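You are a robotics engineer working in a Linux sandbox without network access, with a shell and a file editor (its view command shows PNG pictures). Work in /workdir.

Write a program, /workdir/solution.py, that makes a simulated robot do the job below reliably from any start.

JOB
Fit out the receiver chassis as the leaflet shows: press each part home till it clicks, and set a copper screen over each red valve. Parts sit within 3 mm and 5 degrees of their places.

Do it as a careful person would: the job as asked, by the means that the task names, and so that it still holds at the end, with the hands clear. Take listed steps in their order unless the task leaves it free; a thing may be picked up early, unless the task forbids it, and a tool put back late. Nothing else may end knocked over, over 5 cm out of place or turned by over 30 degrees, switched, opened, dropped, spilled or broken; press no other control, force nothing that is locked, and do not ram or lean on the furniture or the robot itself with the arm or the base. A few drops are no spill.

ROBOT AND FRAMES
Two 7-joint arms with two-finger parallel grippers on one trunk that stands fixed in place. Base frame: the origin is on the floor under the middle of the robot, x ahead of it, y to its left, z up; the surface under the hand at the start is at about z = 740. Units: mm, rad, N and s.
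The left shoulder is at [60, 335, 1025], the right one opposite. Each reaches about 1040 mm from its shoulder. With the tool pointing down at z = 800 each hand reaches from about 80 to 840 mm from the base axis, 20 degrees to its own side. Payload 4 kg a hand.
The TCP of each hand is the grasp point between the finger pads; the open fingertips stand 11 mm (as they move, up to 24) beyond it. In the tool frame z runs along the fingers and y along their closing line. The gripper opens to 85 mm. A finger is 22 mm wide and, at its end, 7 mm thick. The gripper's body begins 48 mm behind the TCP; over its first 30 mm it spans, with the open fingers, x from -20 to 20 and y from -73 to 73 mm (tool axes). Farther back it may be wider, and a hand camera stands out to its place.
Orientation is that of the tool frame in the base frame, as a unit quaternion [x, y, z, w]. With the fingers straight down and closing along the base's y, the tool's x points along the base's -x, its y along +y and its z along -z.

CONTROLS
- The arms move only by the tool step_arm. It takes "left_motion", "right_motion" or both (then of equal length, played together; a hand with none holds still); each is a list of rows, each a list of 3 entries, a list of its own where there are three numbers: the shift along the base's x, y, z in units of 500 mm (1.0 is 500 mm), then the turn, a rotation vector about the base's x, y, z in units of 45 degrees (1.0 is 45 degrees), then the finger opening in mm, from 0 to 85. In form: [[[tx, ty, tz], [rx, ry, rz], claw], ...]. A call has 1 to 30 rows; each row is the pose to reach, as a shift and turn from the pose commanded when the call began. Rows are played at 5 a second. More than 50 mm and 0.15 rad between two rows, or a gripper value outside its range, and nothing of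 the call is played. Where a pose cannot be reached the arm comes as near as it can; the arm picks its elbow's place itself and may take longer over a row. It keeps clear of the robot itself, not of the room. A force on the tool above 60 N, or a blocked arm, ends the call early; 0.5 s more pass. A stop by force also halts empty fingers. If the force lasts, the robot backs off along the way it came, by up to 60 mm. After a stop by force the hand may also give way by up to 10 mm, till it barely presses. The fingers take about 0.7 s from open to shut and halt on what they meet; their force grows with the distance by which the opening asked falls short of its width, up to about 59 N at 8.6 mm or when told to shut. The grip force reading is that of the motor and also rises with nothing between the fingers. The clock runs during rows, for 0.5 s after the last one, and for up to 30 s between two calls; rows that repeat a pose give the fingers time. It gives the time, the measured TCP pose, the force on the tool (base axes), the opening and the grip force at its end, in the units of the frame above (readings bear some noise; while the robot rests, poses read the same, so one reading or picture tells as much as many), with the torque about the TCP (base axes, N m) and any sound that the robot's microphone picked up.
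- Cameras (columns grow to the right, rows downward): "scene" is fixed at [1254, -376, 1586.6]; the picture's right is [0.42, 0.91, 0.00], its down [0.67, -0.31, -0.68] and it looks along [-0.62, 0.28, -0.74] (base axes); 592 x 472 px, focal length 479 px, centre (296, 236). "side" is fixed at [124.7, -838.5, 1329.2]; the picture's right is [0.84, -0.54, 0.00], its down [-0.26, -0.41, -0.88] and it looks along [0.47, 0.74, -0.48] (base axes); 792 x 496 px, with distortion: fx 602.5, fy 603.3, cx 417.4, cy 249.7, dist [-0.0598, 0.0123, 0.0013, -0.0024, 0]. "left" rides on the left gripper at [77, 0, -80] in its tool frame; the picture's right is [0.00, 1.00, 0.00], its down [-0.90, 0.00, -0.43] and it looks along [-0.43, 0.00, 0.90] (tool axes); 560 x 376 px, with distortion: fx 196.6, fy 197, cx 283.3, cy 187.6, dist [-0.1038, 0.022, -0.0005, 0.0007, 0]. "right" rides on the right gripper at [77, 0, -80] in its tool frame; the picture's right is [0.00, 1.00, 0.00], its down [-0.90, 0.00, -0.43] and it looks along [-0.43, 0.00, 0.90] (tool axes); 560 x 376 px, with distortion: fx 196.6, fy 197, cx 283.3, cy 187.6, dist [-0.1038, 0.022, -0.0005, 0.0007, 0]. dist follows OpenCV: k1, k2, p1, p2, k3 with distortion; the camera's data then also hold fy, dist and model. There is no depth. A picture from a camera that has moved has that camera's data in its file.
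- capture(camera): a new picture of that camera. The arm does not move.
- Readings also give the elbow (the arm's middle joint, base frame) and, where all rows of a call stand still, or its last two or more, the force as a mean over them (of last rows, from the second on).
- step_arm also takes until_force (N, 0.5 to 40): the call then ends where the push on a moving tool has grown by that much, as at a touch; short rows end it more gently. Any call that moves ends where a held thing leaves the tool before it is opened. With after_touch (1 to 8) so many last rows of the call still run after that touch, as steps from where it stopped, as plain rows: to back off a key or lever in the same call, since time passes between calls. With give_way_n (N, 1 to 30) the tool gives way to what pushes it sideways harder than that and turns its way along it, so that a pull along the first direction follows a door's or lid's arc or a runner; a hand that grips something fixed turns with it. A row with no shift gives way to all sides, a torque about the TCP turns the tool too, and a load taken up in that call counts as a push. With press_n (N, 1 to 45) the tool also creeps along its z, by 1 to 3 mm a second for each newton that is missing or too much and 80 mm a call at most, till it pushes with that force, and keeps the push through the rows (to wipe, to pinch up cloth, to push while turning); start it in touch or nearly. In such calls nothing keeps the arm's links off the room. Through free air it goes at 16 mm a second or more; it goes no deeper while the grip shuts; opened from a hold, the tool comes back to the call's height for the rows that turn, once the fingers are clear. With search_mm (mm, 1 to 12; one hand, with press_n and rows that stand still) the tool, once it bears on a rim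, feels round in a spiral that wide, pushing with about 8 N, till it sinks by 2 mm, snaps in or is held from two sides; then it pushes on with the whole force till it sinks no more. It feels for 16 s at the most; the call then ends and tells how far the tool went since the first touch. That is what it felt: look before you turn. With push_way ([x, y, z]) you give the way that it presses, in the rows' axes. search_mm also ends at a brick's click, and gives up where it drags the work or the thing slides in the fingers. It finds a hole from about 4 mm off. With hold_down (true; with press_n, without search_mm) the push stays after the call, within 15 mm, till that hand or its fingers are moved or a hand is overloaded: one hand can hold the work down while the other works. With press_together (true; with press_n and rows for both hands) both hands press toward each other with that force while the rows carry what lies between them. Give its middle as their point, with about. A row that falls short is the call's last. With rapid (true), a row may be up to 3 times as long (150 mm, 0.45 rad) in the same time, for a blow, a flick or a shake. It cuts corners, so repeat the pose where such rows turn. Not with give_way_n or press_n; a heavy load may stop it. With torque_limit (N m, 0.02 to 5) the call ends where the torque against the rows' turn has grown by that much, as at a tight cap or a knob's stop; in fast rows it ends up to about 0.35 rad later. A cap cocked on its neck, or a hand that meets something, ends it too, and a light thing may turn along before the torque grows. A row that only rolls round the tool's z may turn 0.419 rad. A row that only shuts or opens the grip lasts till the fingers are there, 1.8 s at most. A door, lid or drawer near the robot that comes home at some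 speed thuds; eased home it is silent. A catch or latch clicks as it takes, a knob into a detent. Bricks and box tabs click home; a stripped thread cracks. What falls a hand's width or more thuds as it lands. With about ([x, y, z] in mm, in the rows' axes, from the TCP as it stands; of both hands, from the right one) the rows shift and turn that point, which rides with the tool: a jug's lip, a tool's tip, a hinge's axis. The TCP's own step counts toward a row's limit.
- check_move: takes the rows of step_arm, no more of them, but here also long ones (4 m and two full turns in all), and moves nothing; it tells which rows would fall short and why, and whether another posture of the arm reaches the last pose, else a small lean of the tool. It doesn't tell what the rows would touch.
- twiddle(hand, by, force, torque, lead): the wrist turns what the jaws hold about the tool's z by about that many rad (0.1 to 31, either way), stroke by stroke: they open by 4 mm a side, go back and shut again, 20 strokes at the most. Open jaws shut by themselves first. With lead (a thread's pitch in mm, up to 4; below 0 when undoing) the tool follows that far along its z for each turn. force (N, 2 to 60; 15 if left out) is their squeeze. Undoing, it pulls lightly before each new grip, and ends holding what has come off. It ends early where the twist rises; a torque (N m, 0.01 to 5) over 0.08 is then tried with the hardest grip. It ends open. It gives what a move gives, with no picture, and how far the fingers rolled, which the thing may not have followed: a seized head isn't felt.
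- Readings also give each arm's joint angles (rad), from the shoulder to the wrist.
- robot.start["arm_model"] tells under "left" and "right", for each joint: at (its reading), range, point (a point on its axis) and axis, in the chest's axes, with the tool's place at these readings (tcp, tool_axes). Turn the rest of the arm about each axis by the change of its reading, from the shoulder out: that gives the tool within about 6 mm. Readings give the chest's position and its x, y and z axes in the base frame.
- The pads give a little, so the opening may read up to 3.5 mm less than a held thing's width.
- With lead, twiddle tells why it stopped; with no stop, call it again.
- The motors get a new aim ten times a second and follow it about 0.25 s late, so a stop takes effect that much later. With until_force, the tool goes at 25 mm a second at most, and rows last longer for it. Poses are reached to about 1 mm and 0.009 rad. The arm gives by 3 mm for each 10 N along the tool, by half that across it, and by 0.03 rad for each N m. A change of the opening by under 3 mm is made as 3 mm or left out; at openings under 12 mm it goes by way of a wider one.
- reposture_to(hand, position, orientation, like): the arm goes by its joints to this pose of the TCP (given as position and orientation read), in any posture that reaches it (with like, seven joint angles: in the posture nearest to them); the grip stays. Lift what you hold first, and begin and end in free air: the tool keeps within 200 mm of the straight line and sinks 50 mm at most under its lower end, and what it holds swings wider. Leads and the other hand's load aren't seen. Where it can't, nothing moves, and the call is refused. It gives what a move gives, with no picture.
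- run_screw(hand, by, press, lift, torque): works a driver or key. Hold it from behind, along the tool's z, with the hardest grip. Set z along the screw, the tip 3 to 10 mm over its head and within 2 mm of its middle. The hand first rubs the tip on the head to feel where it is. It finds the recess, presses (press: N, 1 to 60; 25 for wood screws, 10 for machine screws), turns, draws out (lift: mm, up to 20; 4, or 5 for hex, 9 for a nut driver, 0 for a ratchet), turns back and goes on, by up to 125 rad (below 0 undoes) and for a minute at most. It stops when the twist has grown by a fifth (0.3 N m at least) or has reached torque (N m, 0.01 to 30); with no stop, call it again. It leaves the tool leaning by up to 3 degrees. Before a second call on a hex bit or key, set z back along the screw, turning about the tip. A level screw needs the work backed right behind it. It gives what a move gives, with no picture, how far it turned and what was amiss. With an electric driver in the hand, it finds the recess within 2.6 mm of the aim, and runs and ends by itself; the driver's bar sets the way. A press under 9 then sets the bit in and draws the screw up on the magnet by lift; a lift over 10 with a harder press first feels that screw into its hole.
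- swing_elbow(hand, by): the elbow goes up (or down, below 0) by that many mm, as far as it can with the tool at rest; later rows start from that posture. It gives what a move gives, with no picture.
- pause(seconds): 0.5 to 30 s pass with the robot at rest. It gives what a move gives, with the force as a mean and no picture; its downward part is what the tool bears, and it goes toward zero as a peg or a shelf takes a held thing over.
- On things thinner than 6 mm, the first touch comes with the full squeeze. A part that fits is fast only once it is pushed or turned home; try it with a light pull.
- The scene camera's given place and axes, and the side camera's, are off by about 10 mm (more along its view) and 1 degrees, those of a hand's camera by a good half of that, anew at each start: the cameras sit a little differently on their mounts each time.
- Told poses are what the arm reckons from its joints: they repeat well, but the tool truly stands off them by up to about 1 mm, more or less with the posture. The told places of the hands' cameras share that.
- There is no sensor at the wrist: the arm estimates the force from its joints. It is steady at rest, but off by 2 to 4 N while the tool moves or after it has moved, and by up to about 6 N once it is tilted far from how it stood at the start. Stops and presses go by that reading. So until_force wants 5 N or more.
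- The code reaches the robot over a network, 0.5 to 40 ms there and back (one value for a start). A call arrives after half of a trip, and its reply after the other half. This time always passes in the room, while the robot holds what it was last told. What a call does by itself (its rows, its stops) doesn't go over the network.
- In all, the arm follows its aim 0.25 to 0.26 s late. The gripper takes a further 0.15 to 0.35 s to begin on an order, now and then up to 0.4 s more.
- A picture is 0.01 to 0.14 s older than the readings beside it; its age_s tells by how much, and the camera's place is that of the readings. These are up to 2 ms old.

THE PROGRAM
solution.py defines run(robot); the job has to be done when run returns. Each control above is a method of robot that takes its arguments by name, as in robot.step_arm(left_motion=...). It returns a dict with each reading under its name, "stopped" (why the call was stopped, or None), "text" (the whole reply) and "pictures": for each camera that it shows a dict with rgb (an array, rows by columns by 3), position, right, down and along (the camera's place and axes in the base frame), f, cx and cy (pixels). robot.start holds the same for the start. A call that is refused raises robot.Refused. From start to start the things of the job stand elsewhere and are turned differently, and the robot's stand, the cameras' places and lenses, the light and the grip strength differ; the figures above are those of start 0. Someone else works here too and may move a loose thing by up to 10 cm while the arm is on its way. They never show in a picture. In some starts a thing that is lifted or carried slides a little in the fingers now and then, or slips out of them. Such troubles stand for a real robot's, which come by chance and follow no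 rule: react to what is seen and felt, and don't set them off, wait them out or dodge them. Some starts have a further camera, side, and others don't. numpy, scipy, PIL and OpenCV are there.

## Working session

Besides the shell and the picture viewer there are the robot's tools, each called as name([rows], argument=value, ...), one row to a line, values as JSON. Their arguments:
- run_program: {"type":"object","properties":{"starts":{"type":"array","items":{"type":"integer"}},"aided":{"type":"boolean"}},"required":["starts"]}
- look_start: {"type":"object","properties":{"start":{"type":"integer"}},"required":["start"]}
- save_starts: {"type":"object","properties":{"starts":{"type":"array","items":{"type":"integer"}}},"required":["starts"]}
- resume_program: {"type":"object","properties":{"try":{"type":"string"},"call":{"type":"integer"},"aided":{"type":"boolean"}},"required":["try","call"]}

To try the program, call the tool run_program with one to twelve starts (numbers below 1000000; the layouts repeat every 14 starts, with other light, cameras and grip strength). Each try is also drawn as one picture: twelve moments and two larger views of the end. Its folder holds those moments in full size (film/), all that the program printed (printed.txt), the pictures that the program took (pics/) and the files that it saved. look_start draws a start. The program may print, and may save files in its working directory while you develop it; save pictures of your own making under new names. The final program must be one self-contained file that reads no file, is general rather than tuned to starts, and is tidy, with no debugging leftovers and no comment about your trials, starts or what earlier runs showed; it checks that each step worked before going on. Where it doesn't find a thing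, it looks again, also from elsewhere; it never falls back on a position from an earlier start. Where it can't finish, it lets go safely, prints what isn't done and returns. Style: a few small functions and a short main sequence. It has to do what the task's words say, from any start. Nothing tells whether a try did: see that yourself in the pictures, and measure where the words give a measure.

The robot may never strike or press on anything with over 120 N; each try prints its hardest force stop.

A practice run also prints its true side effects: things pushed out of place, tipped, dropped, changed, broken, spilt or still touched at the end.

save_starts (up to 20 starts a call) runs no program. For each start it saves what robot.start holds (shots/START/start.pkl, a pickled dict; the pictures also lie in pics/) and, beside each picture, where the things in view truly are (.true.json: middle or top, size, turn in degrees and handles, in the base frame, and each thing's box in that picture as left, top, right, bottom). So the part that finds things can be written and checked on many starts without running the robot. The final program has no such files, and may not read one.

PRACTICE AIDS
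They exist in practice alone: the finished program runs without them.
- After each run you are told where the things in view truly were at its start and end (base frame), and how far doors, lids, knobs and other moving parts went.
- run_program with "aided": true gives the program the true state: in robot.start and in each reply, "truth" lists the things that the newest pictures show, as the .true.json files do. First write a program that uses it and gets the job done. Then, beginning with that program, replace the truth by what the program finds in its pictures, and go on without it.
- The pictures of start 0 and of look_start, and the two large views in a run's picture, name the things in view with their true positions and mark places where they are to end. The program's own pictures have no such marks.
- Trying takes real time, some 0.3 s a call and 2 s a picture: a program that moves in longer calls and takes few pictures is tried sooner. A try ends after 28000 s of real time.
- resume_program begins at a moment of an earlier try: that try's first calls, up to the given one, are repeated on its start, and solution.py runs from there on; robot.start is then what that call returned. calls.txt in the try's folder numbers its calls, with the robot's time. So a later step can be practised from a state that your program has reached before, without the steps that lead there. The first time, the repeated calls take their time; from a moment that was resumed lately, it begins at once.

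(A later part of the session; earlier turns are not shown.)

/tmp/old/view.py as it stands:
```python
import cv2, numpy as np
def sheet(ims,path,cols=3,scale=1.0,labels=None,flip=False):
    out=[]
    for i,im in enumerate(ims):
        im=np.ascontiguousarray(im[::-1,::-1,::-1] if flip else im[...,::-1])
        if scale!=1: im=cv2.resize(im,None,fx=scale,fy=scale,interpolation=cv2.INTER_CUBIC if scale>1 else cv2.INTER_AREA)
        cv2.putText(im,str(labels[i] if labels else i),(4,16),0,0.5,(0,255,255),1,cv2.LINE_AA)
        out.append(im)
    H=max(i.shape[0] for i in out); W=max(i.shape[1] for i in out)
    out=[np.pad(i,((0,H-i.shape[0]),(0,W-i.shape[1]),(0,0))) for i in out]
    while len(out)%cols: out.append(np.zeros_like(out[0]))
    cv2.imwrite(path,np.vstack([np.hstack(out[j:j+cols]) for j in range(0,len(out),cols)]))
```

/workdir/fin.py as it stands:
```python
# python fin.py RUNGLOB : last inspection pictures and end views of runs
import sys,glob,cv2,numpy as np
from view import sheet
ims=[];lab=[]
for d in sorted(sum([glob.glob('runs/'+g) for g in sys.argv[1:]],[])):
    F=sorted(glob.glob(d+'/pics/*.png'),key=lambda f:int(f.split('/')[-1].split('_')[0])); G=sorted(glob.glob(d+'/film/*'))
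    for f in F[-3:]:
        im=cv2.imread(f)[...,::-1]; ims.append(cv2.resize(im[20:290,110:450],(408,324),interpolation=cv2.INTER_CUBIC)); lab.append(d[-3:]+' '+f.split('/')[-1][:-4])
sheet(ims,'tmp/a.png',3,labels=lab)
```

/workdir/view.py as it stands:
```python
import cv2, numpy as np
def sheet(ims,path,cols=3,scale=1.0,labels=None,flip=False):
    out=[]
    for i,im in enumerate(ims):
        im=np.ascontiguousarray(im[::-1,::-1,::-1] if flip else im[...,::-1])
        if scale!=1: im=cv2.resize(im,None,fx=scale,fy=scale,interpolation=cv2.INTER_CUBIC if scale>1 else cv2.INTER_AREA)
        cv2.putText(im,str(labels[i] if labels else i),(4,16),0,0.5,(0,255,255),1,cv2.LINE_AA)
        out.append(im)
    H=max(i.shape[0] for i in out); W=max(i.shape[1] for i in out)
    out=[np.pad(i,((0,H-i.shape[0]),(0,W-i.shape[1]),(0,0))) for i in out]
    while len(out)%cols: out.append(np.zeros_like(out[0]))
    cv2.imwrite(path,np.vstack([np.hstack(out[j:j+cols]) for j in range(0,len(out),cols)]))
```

View /workdir/runs/026_start207/film.png

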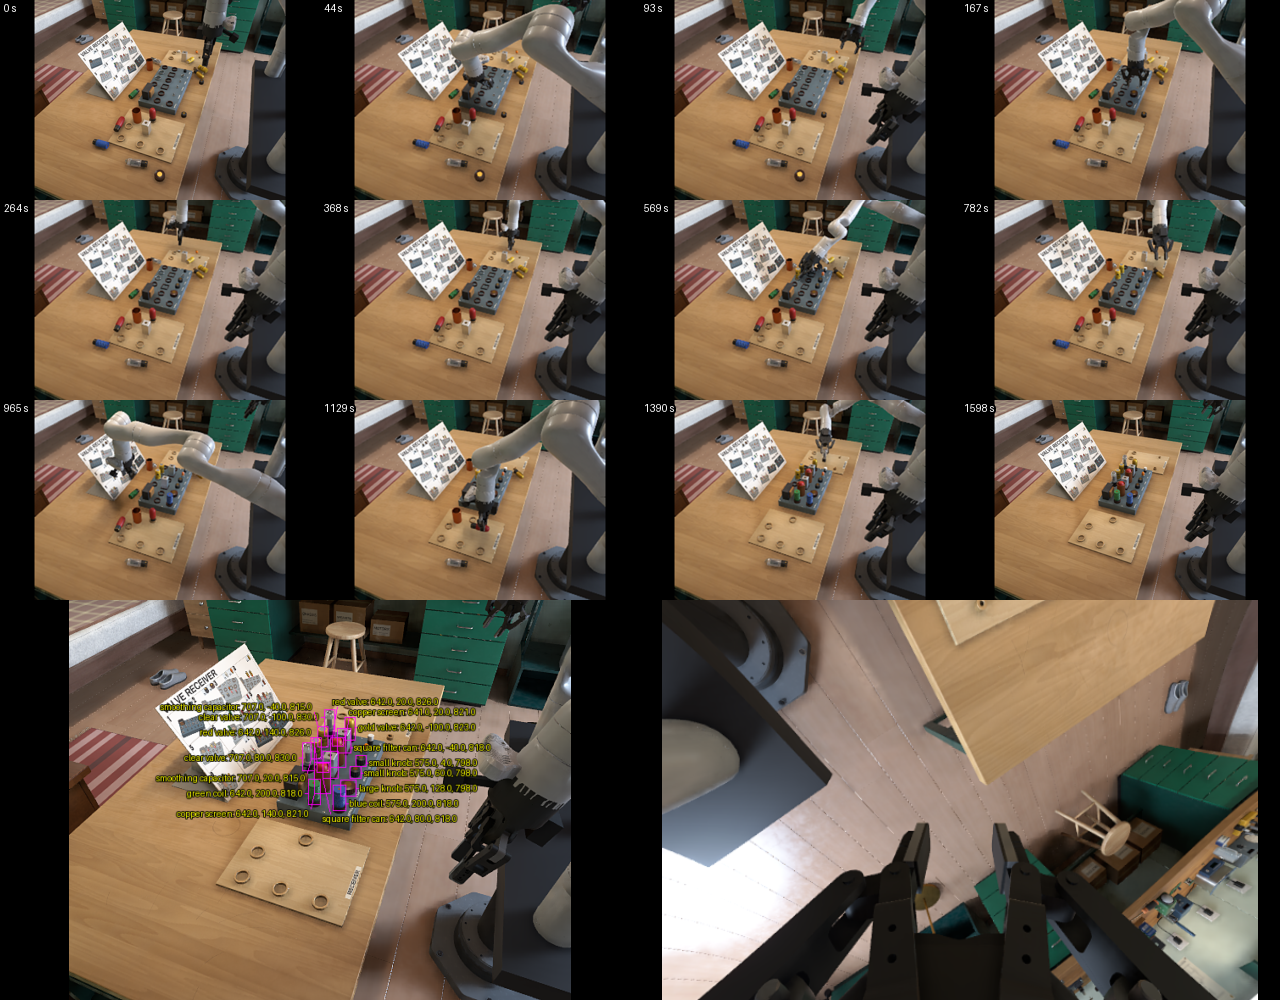

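View /workdir/tmp/a.png

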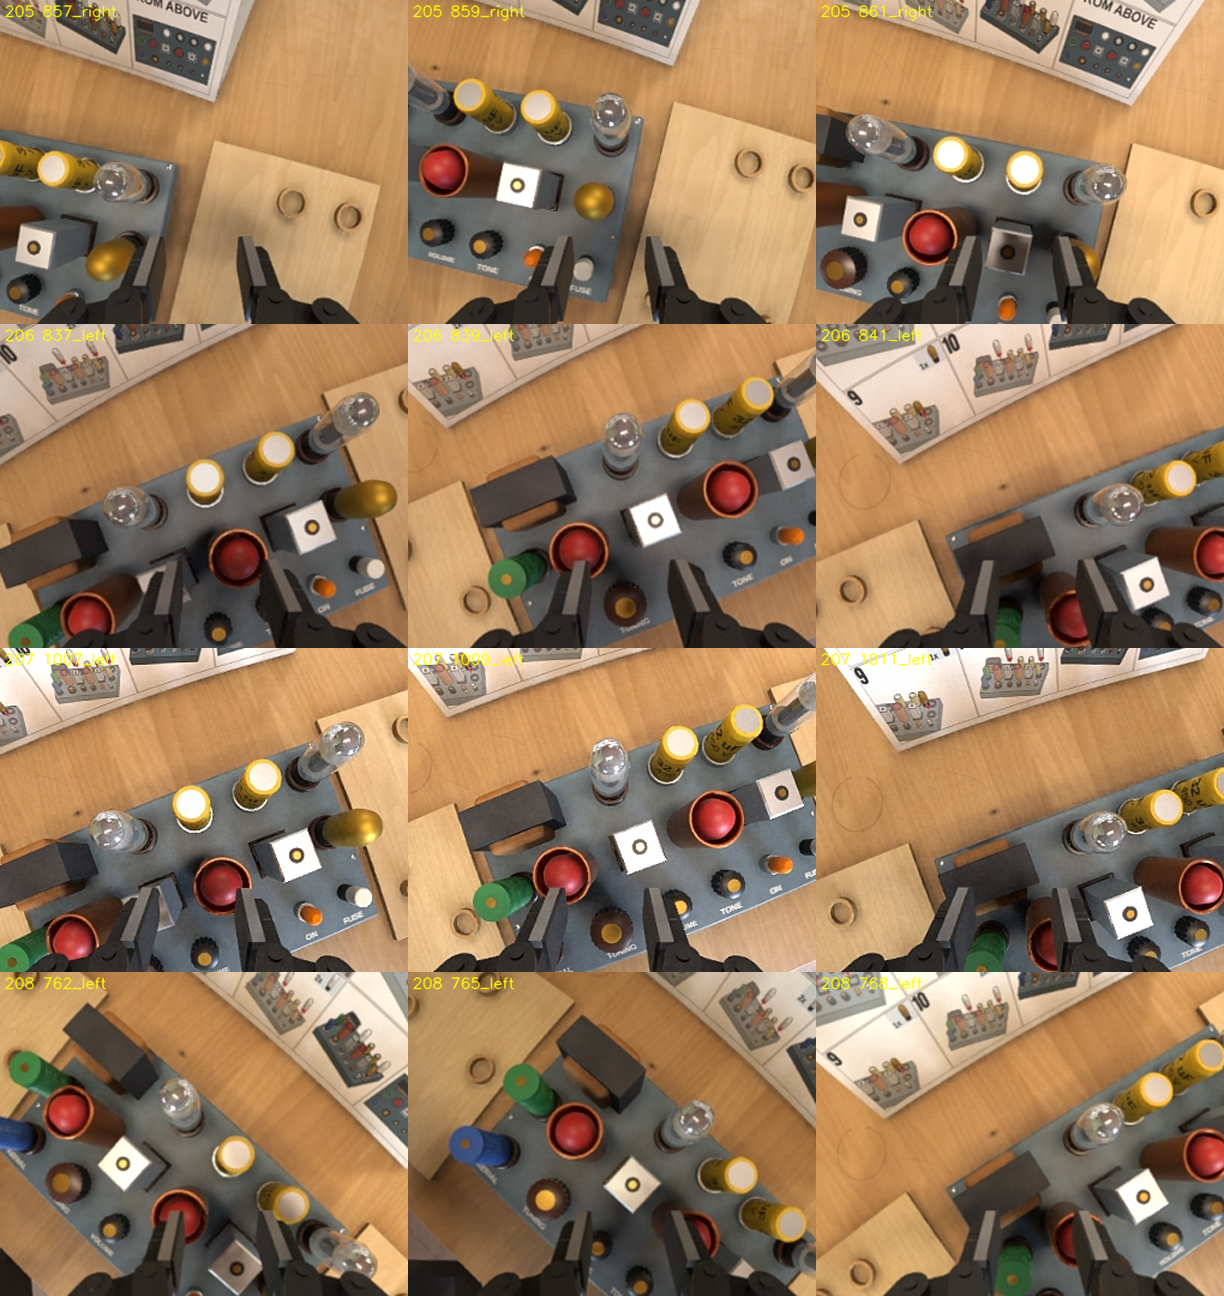

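```bash
cd /workdir && export OMP_NUM_THREADS=1 OPENBLAS_NUM_THREADS=1 && sed -i 's/for f in F\[-3:\]:/for f in F[-9::int(__import__("os").environ.get("ST",3))]:/; s/im\[20:290,110:450\],(408,324)/im[20:340,60:500],(440,320)/' fin.py && ST=1 python fin.py '026_start208'; ls runs/026_start207; head -5 runs/026_start207/calls.txt; grep -n "search" runs/026_start20*/calls.txt | cut -c1-220
```

```text
calls.txt
film
film.png
pics
printed.txt
solution.py
1 3.1 s reposture_to
2 5.6 s reposture_to
3 9.6 s reposture_to
4 9.6 s capture
5 22.0 s reposture_to
```

View /workdir/tmp/a.png

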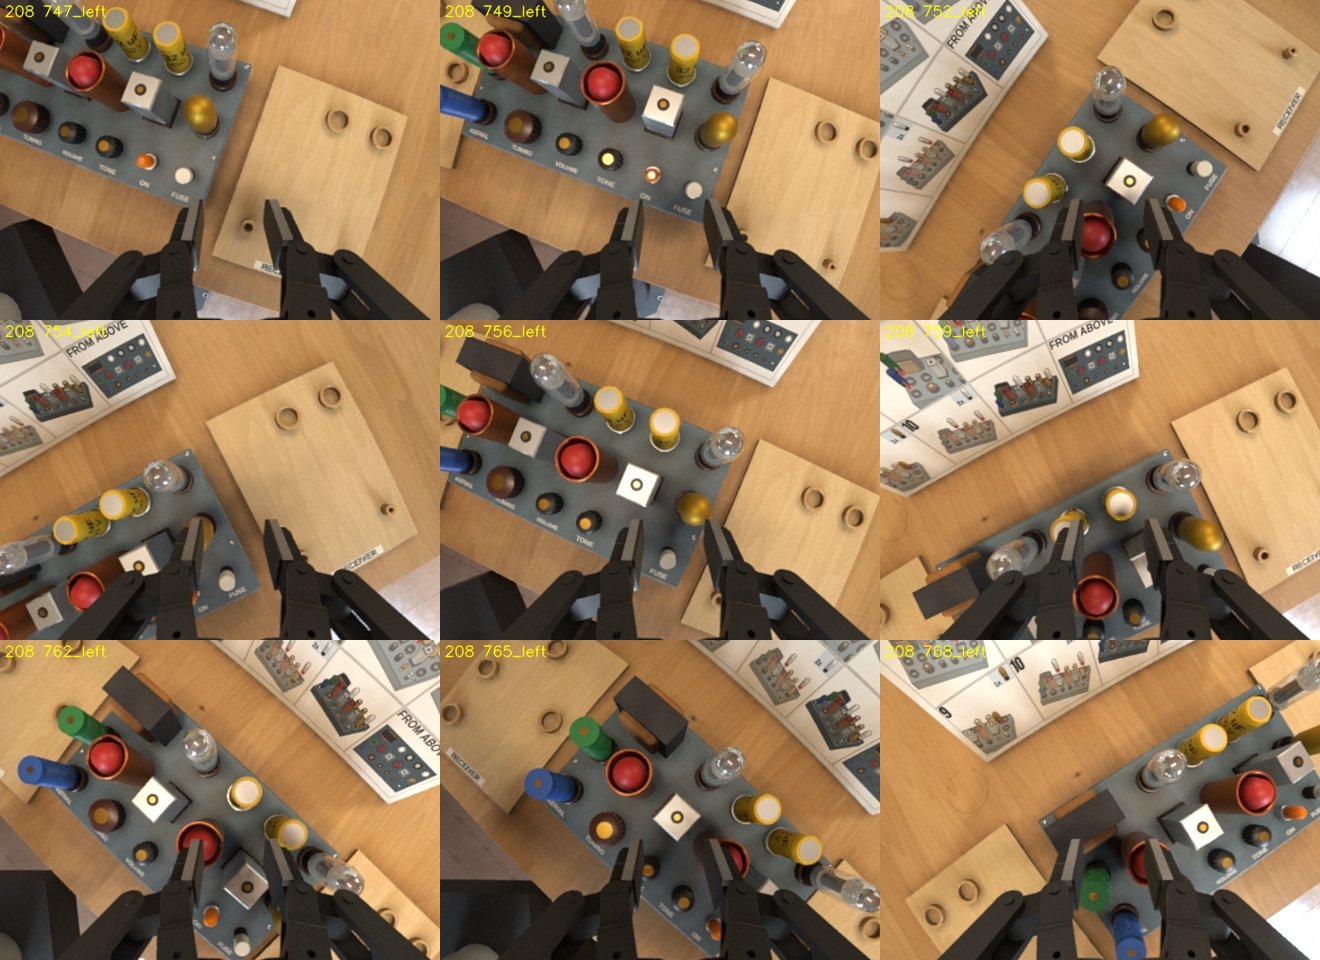

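run_program(starts=[209,210,211,212,213,214])

```text
start 209: the program ran to its end; ended at 1242 s after 754 calls; force stops 0; side effects: none; picture: runs/027_start209/film.png
truly, at the start (base frame, mm): copper screen middle [771.0, 350.0, 785.0], turned 141.0 degrees; copper screen middle [579.0, -141.0, 785.0], turned -72.0 degrees; green coil middle [588.0, 505.0, 763.0], turned -17.0 degrees; blue coil middle [663.0, 572.0, 758.0], turned 152.0 degrees; red valve middle [505.0, 333.0, 763.0], turned -46.0 degrees; red valve middle [645.0, 364.0, 790.0], turned -84.0 degrees; gold valve middle [749.0, -207.0, 764.0], turned -106.0 degrees; clear valve middle [495.0, 447.0, 764.0], turned 45.0 degrees; clear valve middle [803.0, -40.0, 755.0], turned -113.0 degrees; square filter can middle [638.0, 439.0, 782.0], turned -84.0 degrees; square filter can middle [638.0, -246.0, 782.0], turned -93.0 degrees; smoothing capacitor middle [487.0, -286.0, 763.0], turned 78.0 degrees; smoothing capacitor middle [776.0, -271.0, 763.0], turned 134.0 degrees; large knob middle [574.0, 435.0, 759.0], turned -169.0 degrees; small knob middle [440.0, 533.0, 751.0], turned 26.0 degrees; small knob middle [766.0, -335.0, 759.0], turned 15.0 degrees
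truly, at the end (base frame, mm): copper screen middle [642.0, 70.0, 821.0], turned 145.0 degrees; copper screen middle [642.0, 189.0, 821.0], turned -25.0 degrees; green coil middle [642.0, 250.0, 818.0], turned -95.0 degrees; blue coil middle [575.0, 250.0, 818.0], turned 85.0 degrees; red valve middle [642.0, 70.0, 826.0], turned -106.0 degrees; red valve middle [642.0, 190.0, 826.0], turned -85.0 degrees; gold valve middle [642.0, -50.0, 823.0], turned 80.0 degrees; clear valve middle [707.0, 130.0, 830.0], turned 89.0 degrees; clear valve middle [707.0, -50.0, 830.0], turned -169.0 degrees; square filter can middle [642.0, 10.0, 818.0], turned -90.0 degrees; square filter can middle [642.0, 130.0, 818.0], turned -180.0 degrees; smoothing capacitor middle [707.0, 10.0, 815.0], turned -101.0 degrees; smoothing capacitor middle [707.0, 70.0, 815.0], turned -131.0 degrees; large knob middle [575.0, 178.0, 798.0], turned 144.0 degrees; small knob middle [575.0, 110.0, 798.0], turned -62.0 degrees; small knob middle [575.0, 54.0, 798.0], turned 76.0 degrees
All parts are fitted.

start 210: the program ran to its end; ended at 1420 s after 818 calls; force stops 0; side effects: none; picture: runs/027_start210/film.png
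truly, at the start (base frame, mm): copper screen middle [576.0, 466.0, 777.0], turned 17.0 degrees; copper screen middle [790.0, -95.0, 777.0], turned -154.0 degrees; green coil middle [731.0, 169.0, 763.0], turned -134.0 degrees; blue coil middle [570.0, 367.0, 763.0], turned 173.0 degrees; red valve middle [682.0, 275.0, 763.0], turned -1.0 degrees; red valve middle [627.0, 200.0, 790.0], turned -90.0 degrees; gold valve middle [534.0, -353.0, 763.0], turned -11.0 degrees; clear valve middle [661.0, 476.0, 755.0], turned 126.0 degrees; clear valve middle [585.0, -462.0, 763.0], turned 108.0 degrees; square filter can middle [627.0, 275.0, 782.0], turned -90.0 degrees; square filter can middle [627.0, -375.0, 782.0], turned -90.0 degrees; smoothing capacitor middle [869.0, -417.0, 755.0], turned 11.0 degrees; smoothing capacitor middle [477.0, -201.0, 755.0], turned 108.0 degrees; large knob middle [797.0, 44.0, 751.0], turned 148.0 degrees; small knob middle [766.0, 373.0, 759.0], turned -175.0 degrees; small knob middle [735.0, -527.0, 751.0], turned -36.0 degrees
truly, at the end (base frame, mm): copper screen middle [642.0, 40.0, 821.0], turned -58.0 degrees; copper screen middle [643.0, -80.0, 821.0], turned 166.0 degrees; green coil middle [642.0, 100.0, 818.0], turned 79.0 degrees; blue coil middle [575.0, 100.0, 818.0], turned 86.0 degrees; red valve middle [642.0, -81.0, 826.0], turned 168.0 degrees; red valve middle [642.0, 40.0, 826.0], turned -123.0 degrees; gold valve middle [643.0, -200.0, 823.0], turned 163.0 degrees; clear valve middle [707.0, -200.0, 830.0], turned 158.0 degrees; clear valve middle [707.0, -20.0, 830.0], turned -119.0 degrees; square filter can middle [642.0, -140.0, 818.0], turned -90.0 degrees; square filter can middle [642.0, -20.0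, 818.0], turned -90.0 degrees; smoothing capacitor middle [707.0, -140.0, 815.0], turned -117.0 degrees; smoothing capacitor middle [707.0, -80.0, 815.0], turned -90.0 degrees; large knob middle [575.0, 28.0, 798.0], turned 89.0 degrees; small knob middle [575.0, -40.0, 798.0], turned 125.0 degrees; small knob middle [575.0, -96.0, 798.0], turned -19.0 degrees
All parts are fitted.

start 211: the program ran to its end; ended at 1185 s after 719 calls; force stops 0; side effects: none; picture: runs/027_start211/film.png
truly, at the start (base frame, mm): copper screen middle [808.0, 64.0, 777.0], turned -130.0 degrees; copper screen middle [902.0, -311.0, 777.0], turned 73.0 degrees; green coil middle [660.0, 569.0, 755.0], turned 68.0 degrees; blue coil middle [571.0, 503.0, 763.0], turned 0.0 degrees; red valve middle [545.0, 587.0, 755.0], turned -29.0 degrees; red valve middle [627.0, 350.0, 790.0], turned -90.0 degrees; gold valve middle [814.0, -92.0, 755.0], turned -149.0 degrees; clear valve middle [666.0, 636.0, 756.0], turned -133.0 degrees; clear valve middle [509.0, -416.0, 755.0], turned 91.0 degrees; square filter can middle [627.0, 425.0, 782.0], turned -90.0 degrees; square filter can middle [613.0, -212.0, 782.0], turned -93.0 degrees; smoothing capacitor middle [740.0, -158.0, 763.0], turned 146.0 degrees; smoothing capacitor middle [631.0, -415.0, 755.0], turned -122.0 degrees; large knob middle [715.0, 339.0, 759.0], turned 5.0 degrees; small knob middle [483.0, 254.0, 751.0], turned -94.0 degrees; small knob middle [763.0, -257.0, 757.0], turned -111.0 degrees
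truly, at the end (base frame, mm): copper screen middle [642.0, 190.0, 821.0], turned -147.0 degrees; copper screen middle [642.0, 69.0, 821.0], turned 137.0 degrees; green coil middle [642.0, 250.0, 818.0], turned -123.0 degrees; blue coil middle [575.0, 250.0, 818.0], turned -109.0 degrees; red valve middle [642.0, 70.0, 826.0], turned -180.0 degrees; red valve middle [642.0, 190.0, 826.0], turned -94.0 degrees; gold valve middle [642.0, -50.0, 823.0], turned -136.0 degrees; clear valve middle [707.0, -50.0, 830.0], turned -165.0 degrees; clear valve middle [707.0, 130.0, 830.0], turned -166.0 degrees; square filter can middle [642.0, 10.0, 818.0], turned -89.0 degrees; square filter can middle [642.0, 130.0, 818.0], turned -180.0 degrees; smoothing capacitor middle [707.0, 10.0, 815.0], turned -143.0 degrees; smoothing capacitor middle [707.0, 70.0, 815.0], turned -150.0 degrees; large knob middle [575.0, 178.0, 798.0], turned -39.0 degrees; small knob middle [575.0, 110.0, 798.0], turned -76.0 degrees; small knob middle [575.0, 54.0, 798.0], turned -72.0 degrees
small knob: the part is not where it was
All parts are fitted.

start 212: the program ran to its end; ended at 1349 s after 810 calls; force stops 0; side effects: none; picture: runs/027_start212/film.png
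truly, at the start (base frame, mm): copper screen middle [714.0, 230.0, 785.0], turned -70.0 degrees; copper screen middle [445.0, -479.0, 777.0], turned 173.0 degrees; green coil middle [563.0, 270.0, 763.0], turned 15.0 degrees; blue coil middle [488.0, 55.0, 755.0], turned -7.0 degrees; red valve middle [446.0, 193.0, 757.0], turned -100.0 degrees; red valve middle [637.0, 207.0, 790.0], turned -87.0 degrees; gold valve middle [811.0, -158.0, 755.0], turned 78.0 degrees; clear valve middle [838.0, 305.0, 756.0], turned 65.0 degrees; clear valve middle [467.0, -255.0, 760.0], turned 174.0 degrees; square filter can middle [633.0, 282.0, 782.0], turned -87.0 degrees; square filter can middle [639.0, -367.0, 782.0], turned -93.0 degrees; smoothing capacitor middle [881.0, -415.0, 755.0], turned -22.0 degrees; smoothing capacitor middle [692.0, -383.0, 763.0], turned 159.0 degrees; large knob middle [597.0, 395.0, 758.0], turned 164.0 degrees; small knob middle [489.0, 269.0, 759.0], turned 98.0 degrees; small knob middle [761.0, -285.0, 759.0], turned 173.0 degrees
truly, at the end (base frame, mm): copper screen middle [642.0, 39.0, 821.0], turned -55.0 degrees; copper screen middle [642.0, -81.0, 821.0], turned 150.0 degrees; green coil middle [642.0, 100.0, 818.0], turned 93.0 degrees; blue coil middle [575.0, 100.0, 818.0], turned 150.0 degrees; red valve middle [642.0, -80.0, 826.0], turned -104.0 degrees; red valve middle [642.0, 39.0, 826.0], turned -71.0 degrees; gold valve middle [642.0, -200.0, 823.0], turned -180.0 degrees; clear valve middle [707.0, -200.0, 830.0], turned -166.0 degrees; clear valve middle [707.0, -21.0, 830.0], turned -164.0 degrees; square filter can middle [642.0, -140.0, 818.0], turned -90.0 degrees; square filter can middle [642.0, -20.0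, 818.0], turned -90.0 degrees; smoothing capacitor middle [707.0, -140.0, 815.0], turned 47.0 degrees; smoothing capacitor middle [707.0, -80.0, 815.0], turned -110.0 degrees; large knob middle [575.0, 28.0, 798.0], turned 130.0 degrees; small knob middle [575.0, -40.0, 798.0], turned 112.0 degrees; small knob middle [575.0, -96.0, 798.0], turned -140.0 degrees
capacitor: the part is not where it was
All parts are fitted.

start 213: the program ran to its end; ended at 1364 s after 785 calls; force stops 0; side effects: none; picture: runs/027_start213/film.png
truly, at the start (base frame, mm): copper screen middle [909.0, 316.0, 777.0], turned -153.0 degrees; copper screen middle [642.0, -244.0, 785.0], turned 169.0 degrees; green coil middle [773.0, 500.0, 755.0], turned -5.0 degrees; blue coil middle [536.0, 509.0, 755.0], turned -57.0 degrees; red valve middle [561.0, 368.0, 763.0], turned 153.0 degrees; red valve middle [671.0, 249.0, 790.0], turned -89.0 degrees; gold valve middle [876.0, -300.0, 756.0], turned -14.0 degrees; clear valve middle [716.0, 390.0, 763.0], turned -111.0 degrees; clear valve middle [593.0, -508.0, 755.0], turned 1.0 degrees; square filter can middle [670.0, 324.0, 782.0], turned -89.0 degrees; square filter can middle [677.0, -325.0, 782.0], turned -90.0 degrees; smoothing capacitor middle [534.0, -327.0, 763.0], turned 93.0 degrees; smoothing capacitor middle [653.0, -444.0, 761.0], turned -81.0 degrees; large knob middle [511.0, 50.0, 751.0], turned -71.0 degrees; small knob middle [755.0, 257.0, 759.0], turned -65.0 degrees; small knob middle [952.0, -285.0, 751.0], turned -38.0 degrees
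truly, at the end (base frame, mm): copper screen middle [692.0, -31.0, 821.0], turned 131.0 degrees; copper screen middle [692.0, 90.0, 821.0], turned -115.0 degrees; green coil middle [692.0, 150.0, 818.0], turned 180.0 degrees; blue coil middle [625.0, 150.0, 818.0], turned -105.0 degrees; red valve middle [693.0, -30.0, 826.0], turned -174.0 degrees; red valve middle [692.0, 90.0, 826.0], turned -120.0 degrees; gold valve middle [692.0, -150.0, 823.0], turned -12.0 degrees; clear valve middle [757.0, -150.0, 830.0], turned -171.0 degrees; clear valve middle [757.0, 30.0, 830.0], turned 170.0 degrees; square filter can middle [692.0, -90.0, 818.0], turned 0.0 degrees; square filter can middle [692.0, 30.0, 818.0], turned 180.0 degrees; smoothing capacitor middle [757.0, -30.0, 815.0], turned 98.0 degrees; smoothing capacitor middle [757.0, -90.0, 815.0], turned 87.0 degrees; large knob middle [625.0, 78.0, 798.0], turned -73.0 degrees; small knob middle [625.0, 10.0, 798.0], turned -109.0 degrees; small knob middle [625.0, -46.0, 798.0], turned -31.0 degrees
capacitor: the part slipped
All parts are fitted.

start 214: the program ran to its end; ended at 1433 s after 865 calls; force stops 1, the hardest at 60 N; side effects: none; picture: runs/027_start214/film.png
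truly, at the start (base frame, mm): copper screen middle [727.0, 353.0, 785.0], turned 43.0 degrees; copper screen middle [870.0, -144.0, 761.0], turned 132.0 degrees; green coil middle [589.0, 352.0, 763.0], turned 146.0 degrees; blue coil middle [796.0, 342.0, 763.0], turned -173.0 degrees; red valve middle [654.0, 528.0, 758.0], turned 42.0 degrees; red valve middle [667.0, 316.0, 790.0], turned -80.0 degrees; gold valve middle [494.0, -232.0, 755.0], turned -75.0 degrees; clear valve middle [875.0, 397.0, 755.0], turned -102.0 degrees; clear valve middle [581.0, -437.0, 755.0], turned -177.0 degrees; square filter can middle [655.0, 390.0, 782.0], turned -80.0 degrees; square filter can middle [701.0, -283.0, 782.0], turned -88.0 degrees; smoothing capacitor middle [502.0, 0.0, 755.0], turned 137.0 degrees; smoothing capacitor middle [717.0, -410.0, 759.0], turned -26.0 degrees; large knob middle [530.0, 104.0, 751.0], turned 178.0 degrees; small knob middle [763.0, 516.0, 759.0], turned -100.0 degrees; small knob middle [538.0, -102.0, 751.0], turned -142.0 degrees
truly, at the end (base frame, mm): copper screen middle [693.0, 140.0, 821.0], turned -4.0 degrees; copper screen middle [693.0, 20.0, 821.0], turned 4.0 degrees; green coil middle [693.0, 200.0, 818.0], turned 101.0 degrees; blue coil middle [626.0, 200.0, 818.0], turned 142.0 degrees; red valve middle [695.0, 20.0, 826.0], turned -105.0 degrees; red valve middle [693.0, 140.0, 826.0], turned -138.0 degrees; gold valve middle [695.0, -100.0, 823.0], turned -75.0 degrees; clear valve middle [761.0, -99.0, 830.0], turned -140.0 degrees; clear valve middle [759.0, 81.0, 830.0], turned -93.0 degrees; square filter can middle [694.0, -40.0, 818.0], turned 0.0 degrees; square filter can middle [694.0, 80.0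, 818.0], turned 179.0 degrees; smoothing capacitor middle [759.0, 21.0, 815.0], turned -120.0 degrees; smoothing capacitor middle [759.0, -39.0, 815.0], turned -110.0 degrees; large knob middle [626.0, 128.0, 798.0], turned 177.0 degrees; small knob middle [627.0, 4.0, 798.0], turned -174.0 degrees; small knob middle [627.0, 60.0, 798.0], turned -113.0 degrees
lamp: the part is not where it was
copper screen: the part did not go in
All parts are fitted.
```

```bash
cd /workdir && export OMP_NUM_THREADS=1 OPENBLAS_NUM_THREADS=1 && cat > fin2.py <<'E'
import sys,glob,cv2,numpy as np
from view import sheet
ims=[];lab=[]
for d in sorted(glob.glob('runs/'+sys.argv[1])):
    F=sorted(glob.glob(d+'/pics/*.png'),key=lambda f:int(f.split('/')[-1].split('_')[0]))
    for f in (F[-9],F[-8],F[-5]):
        im=cv2.imread(f)[...,::-1]; ims.append(cv2.resize(im[20:320,70:490],(588,420),interpolation=cv2.INTER_CUBIC)); lab.append(d[-3:]+' '+f.split('/')[-1][:-4])
sheet(ims[:9],'tmp/a.png',3,labels=lab[:9]); sheet(ims[9:],'tmp/b.png',3,labels=lab[9:])
E
python fin2.py '027_*'
```

```text
(no output)
```

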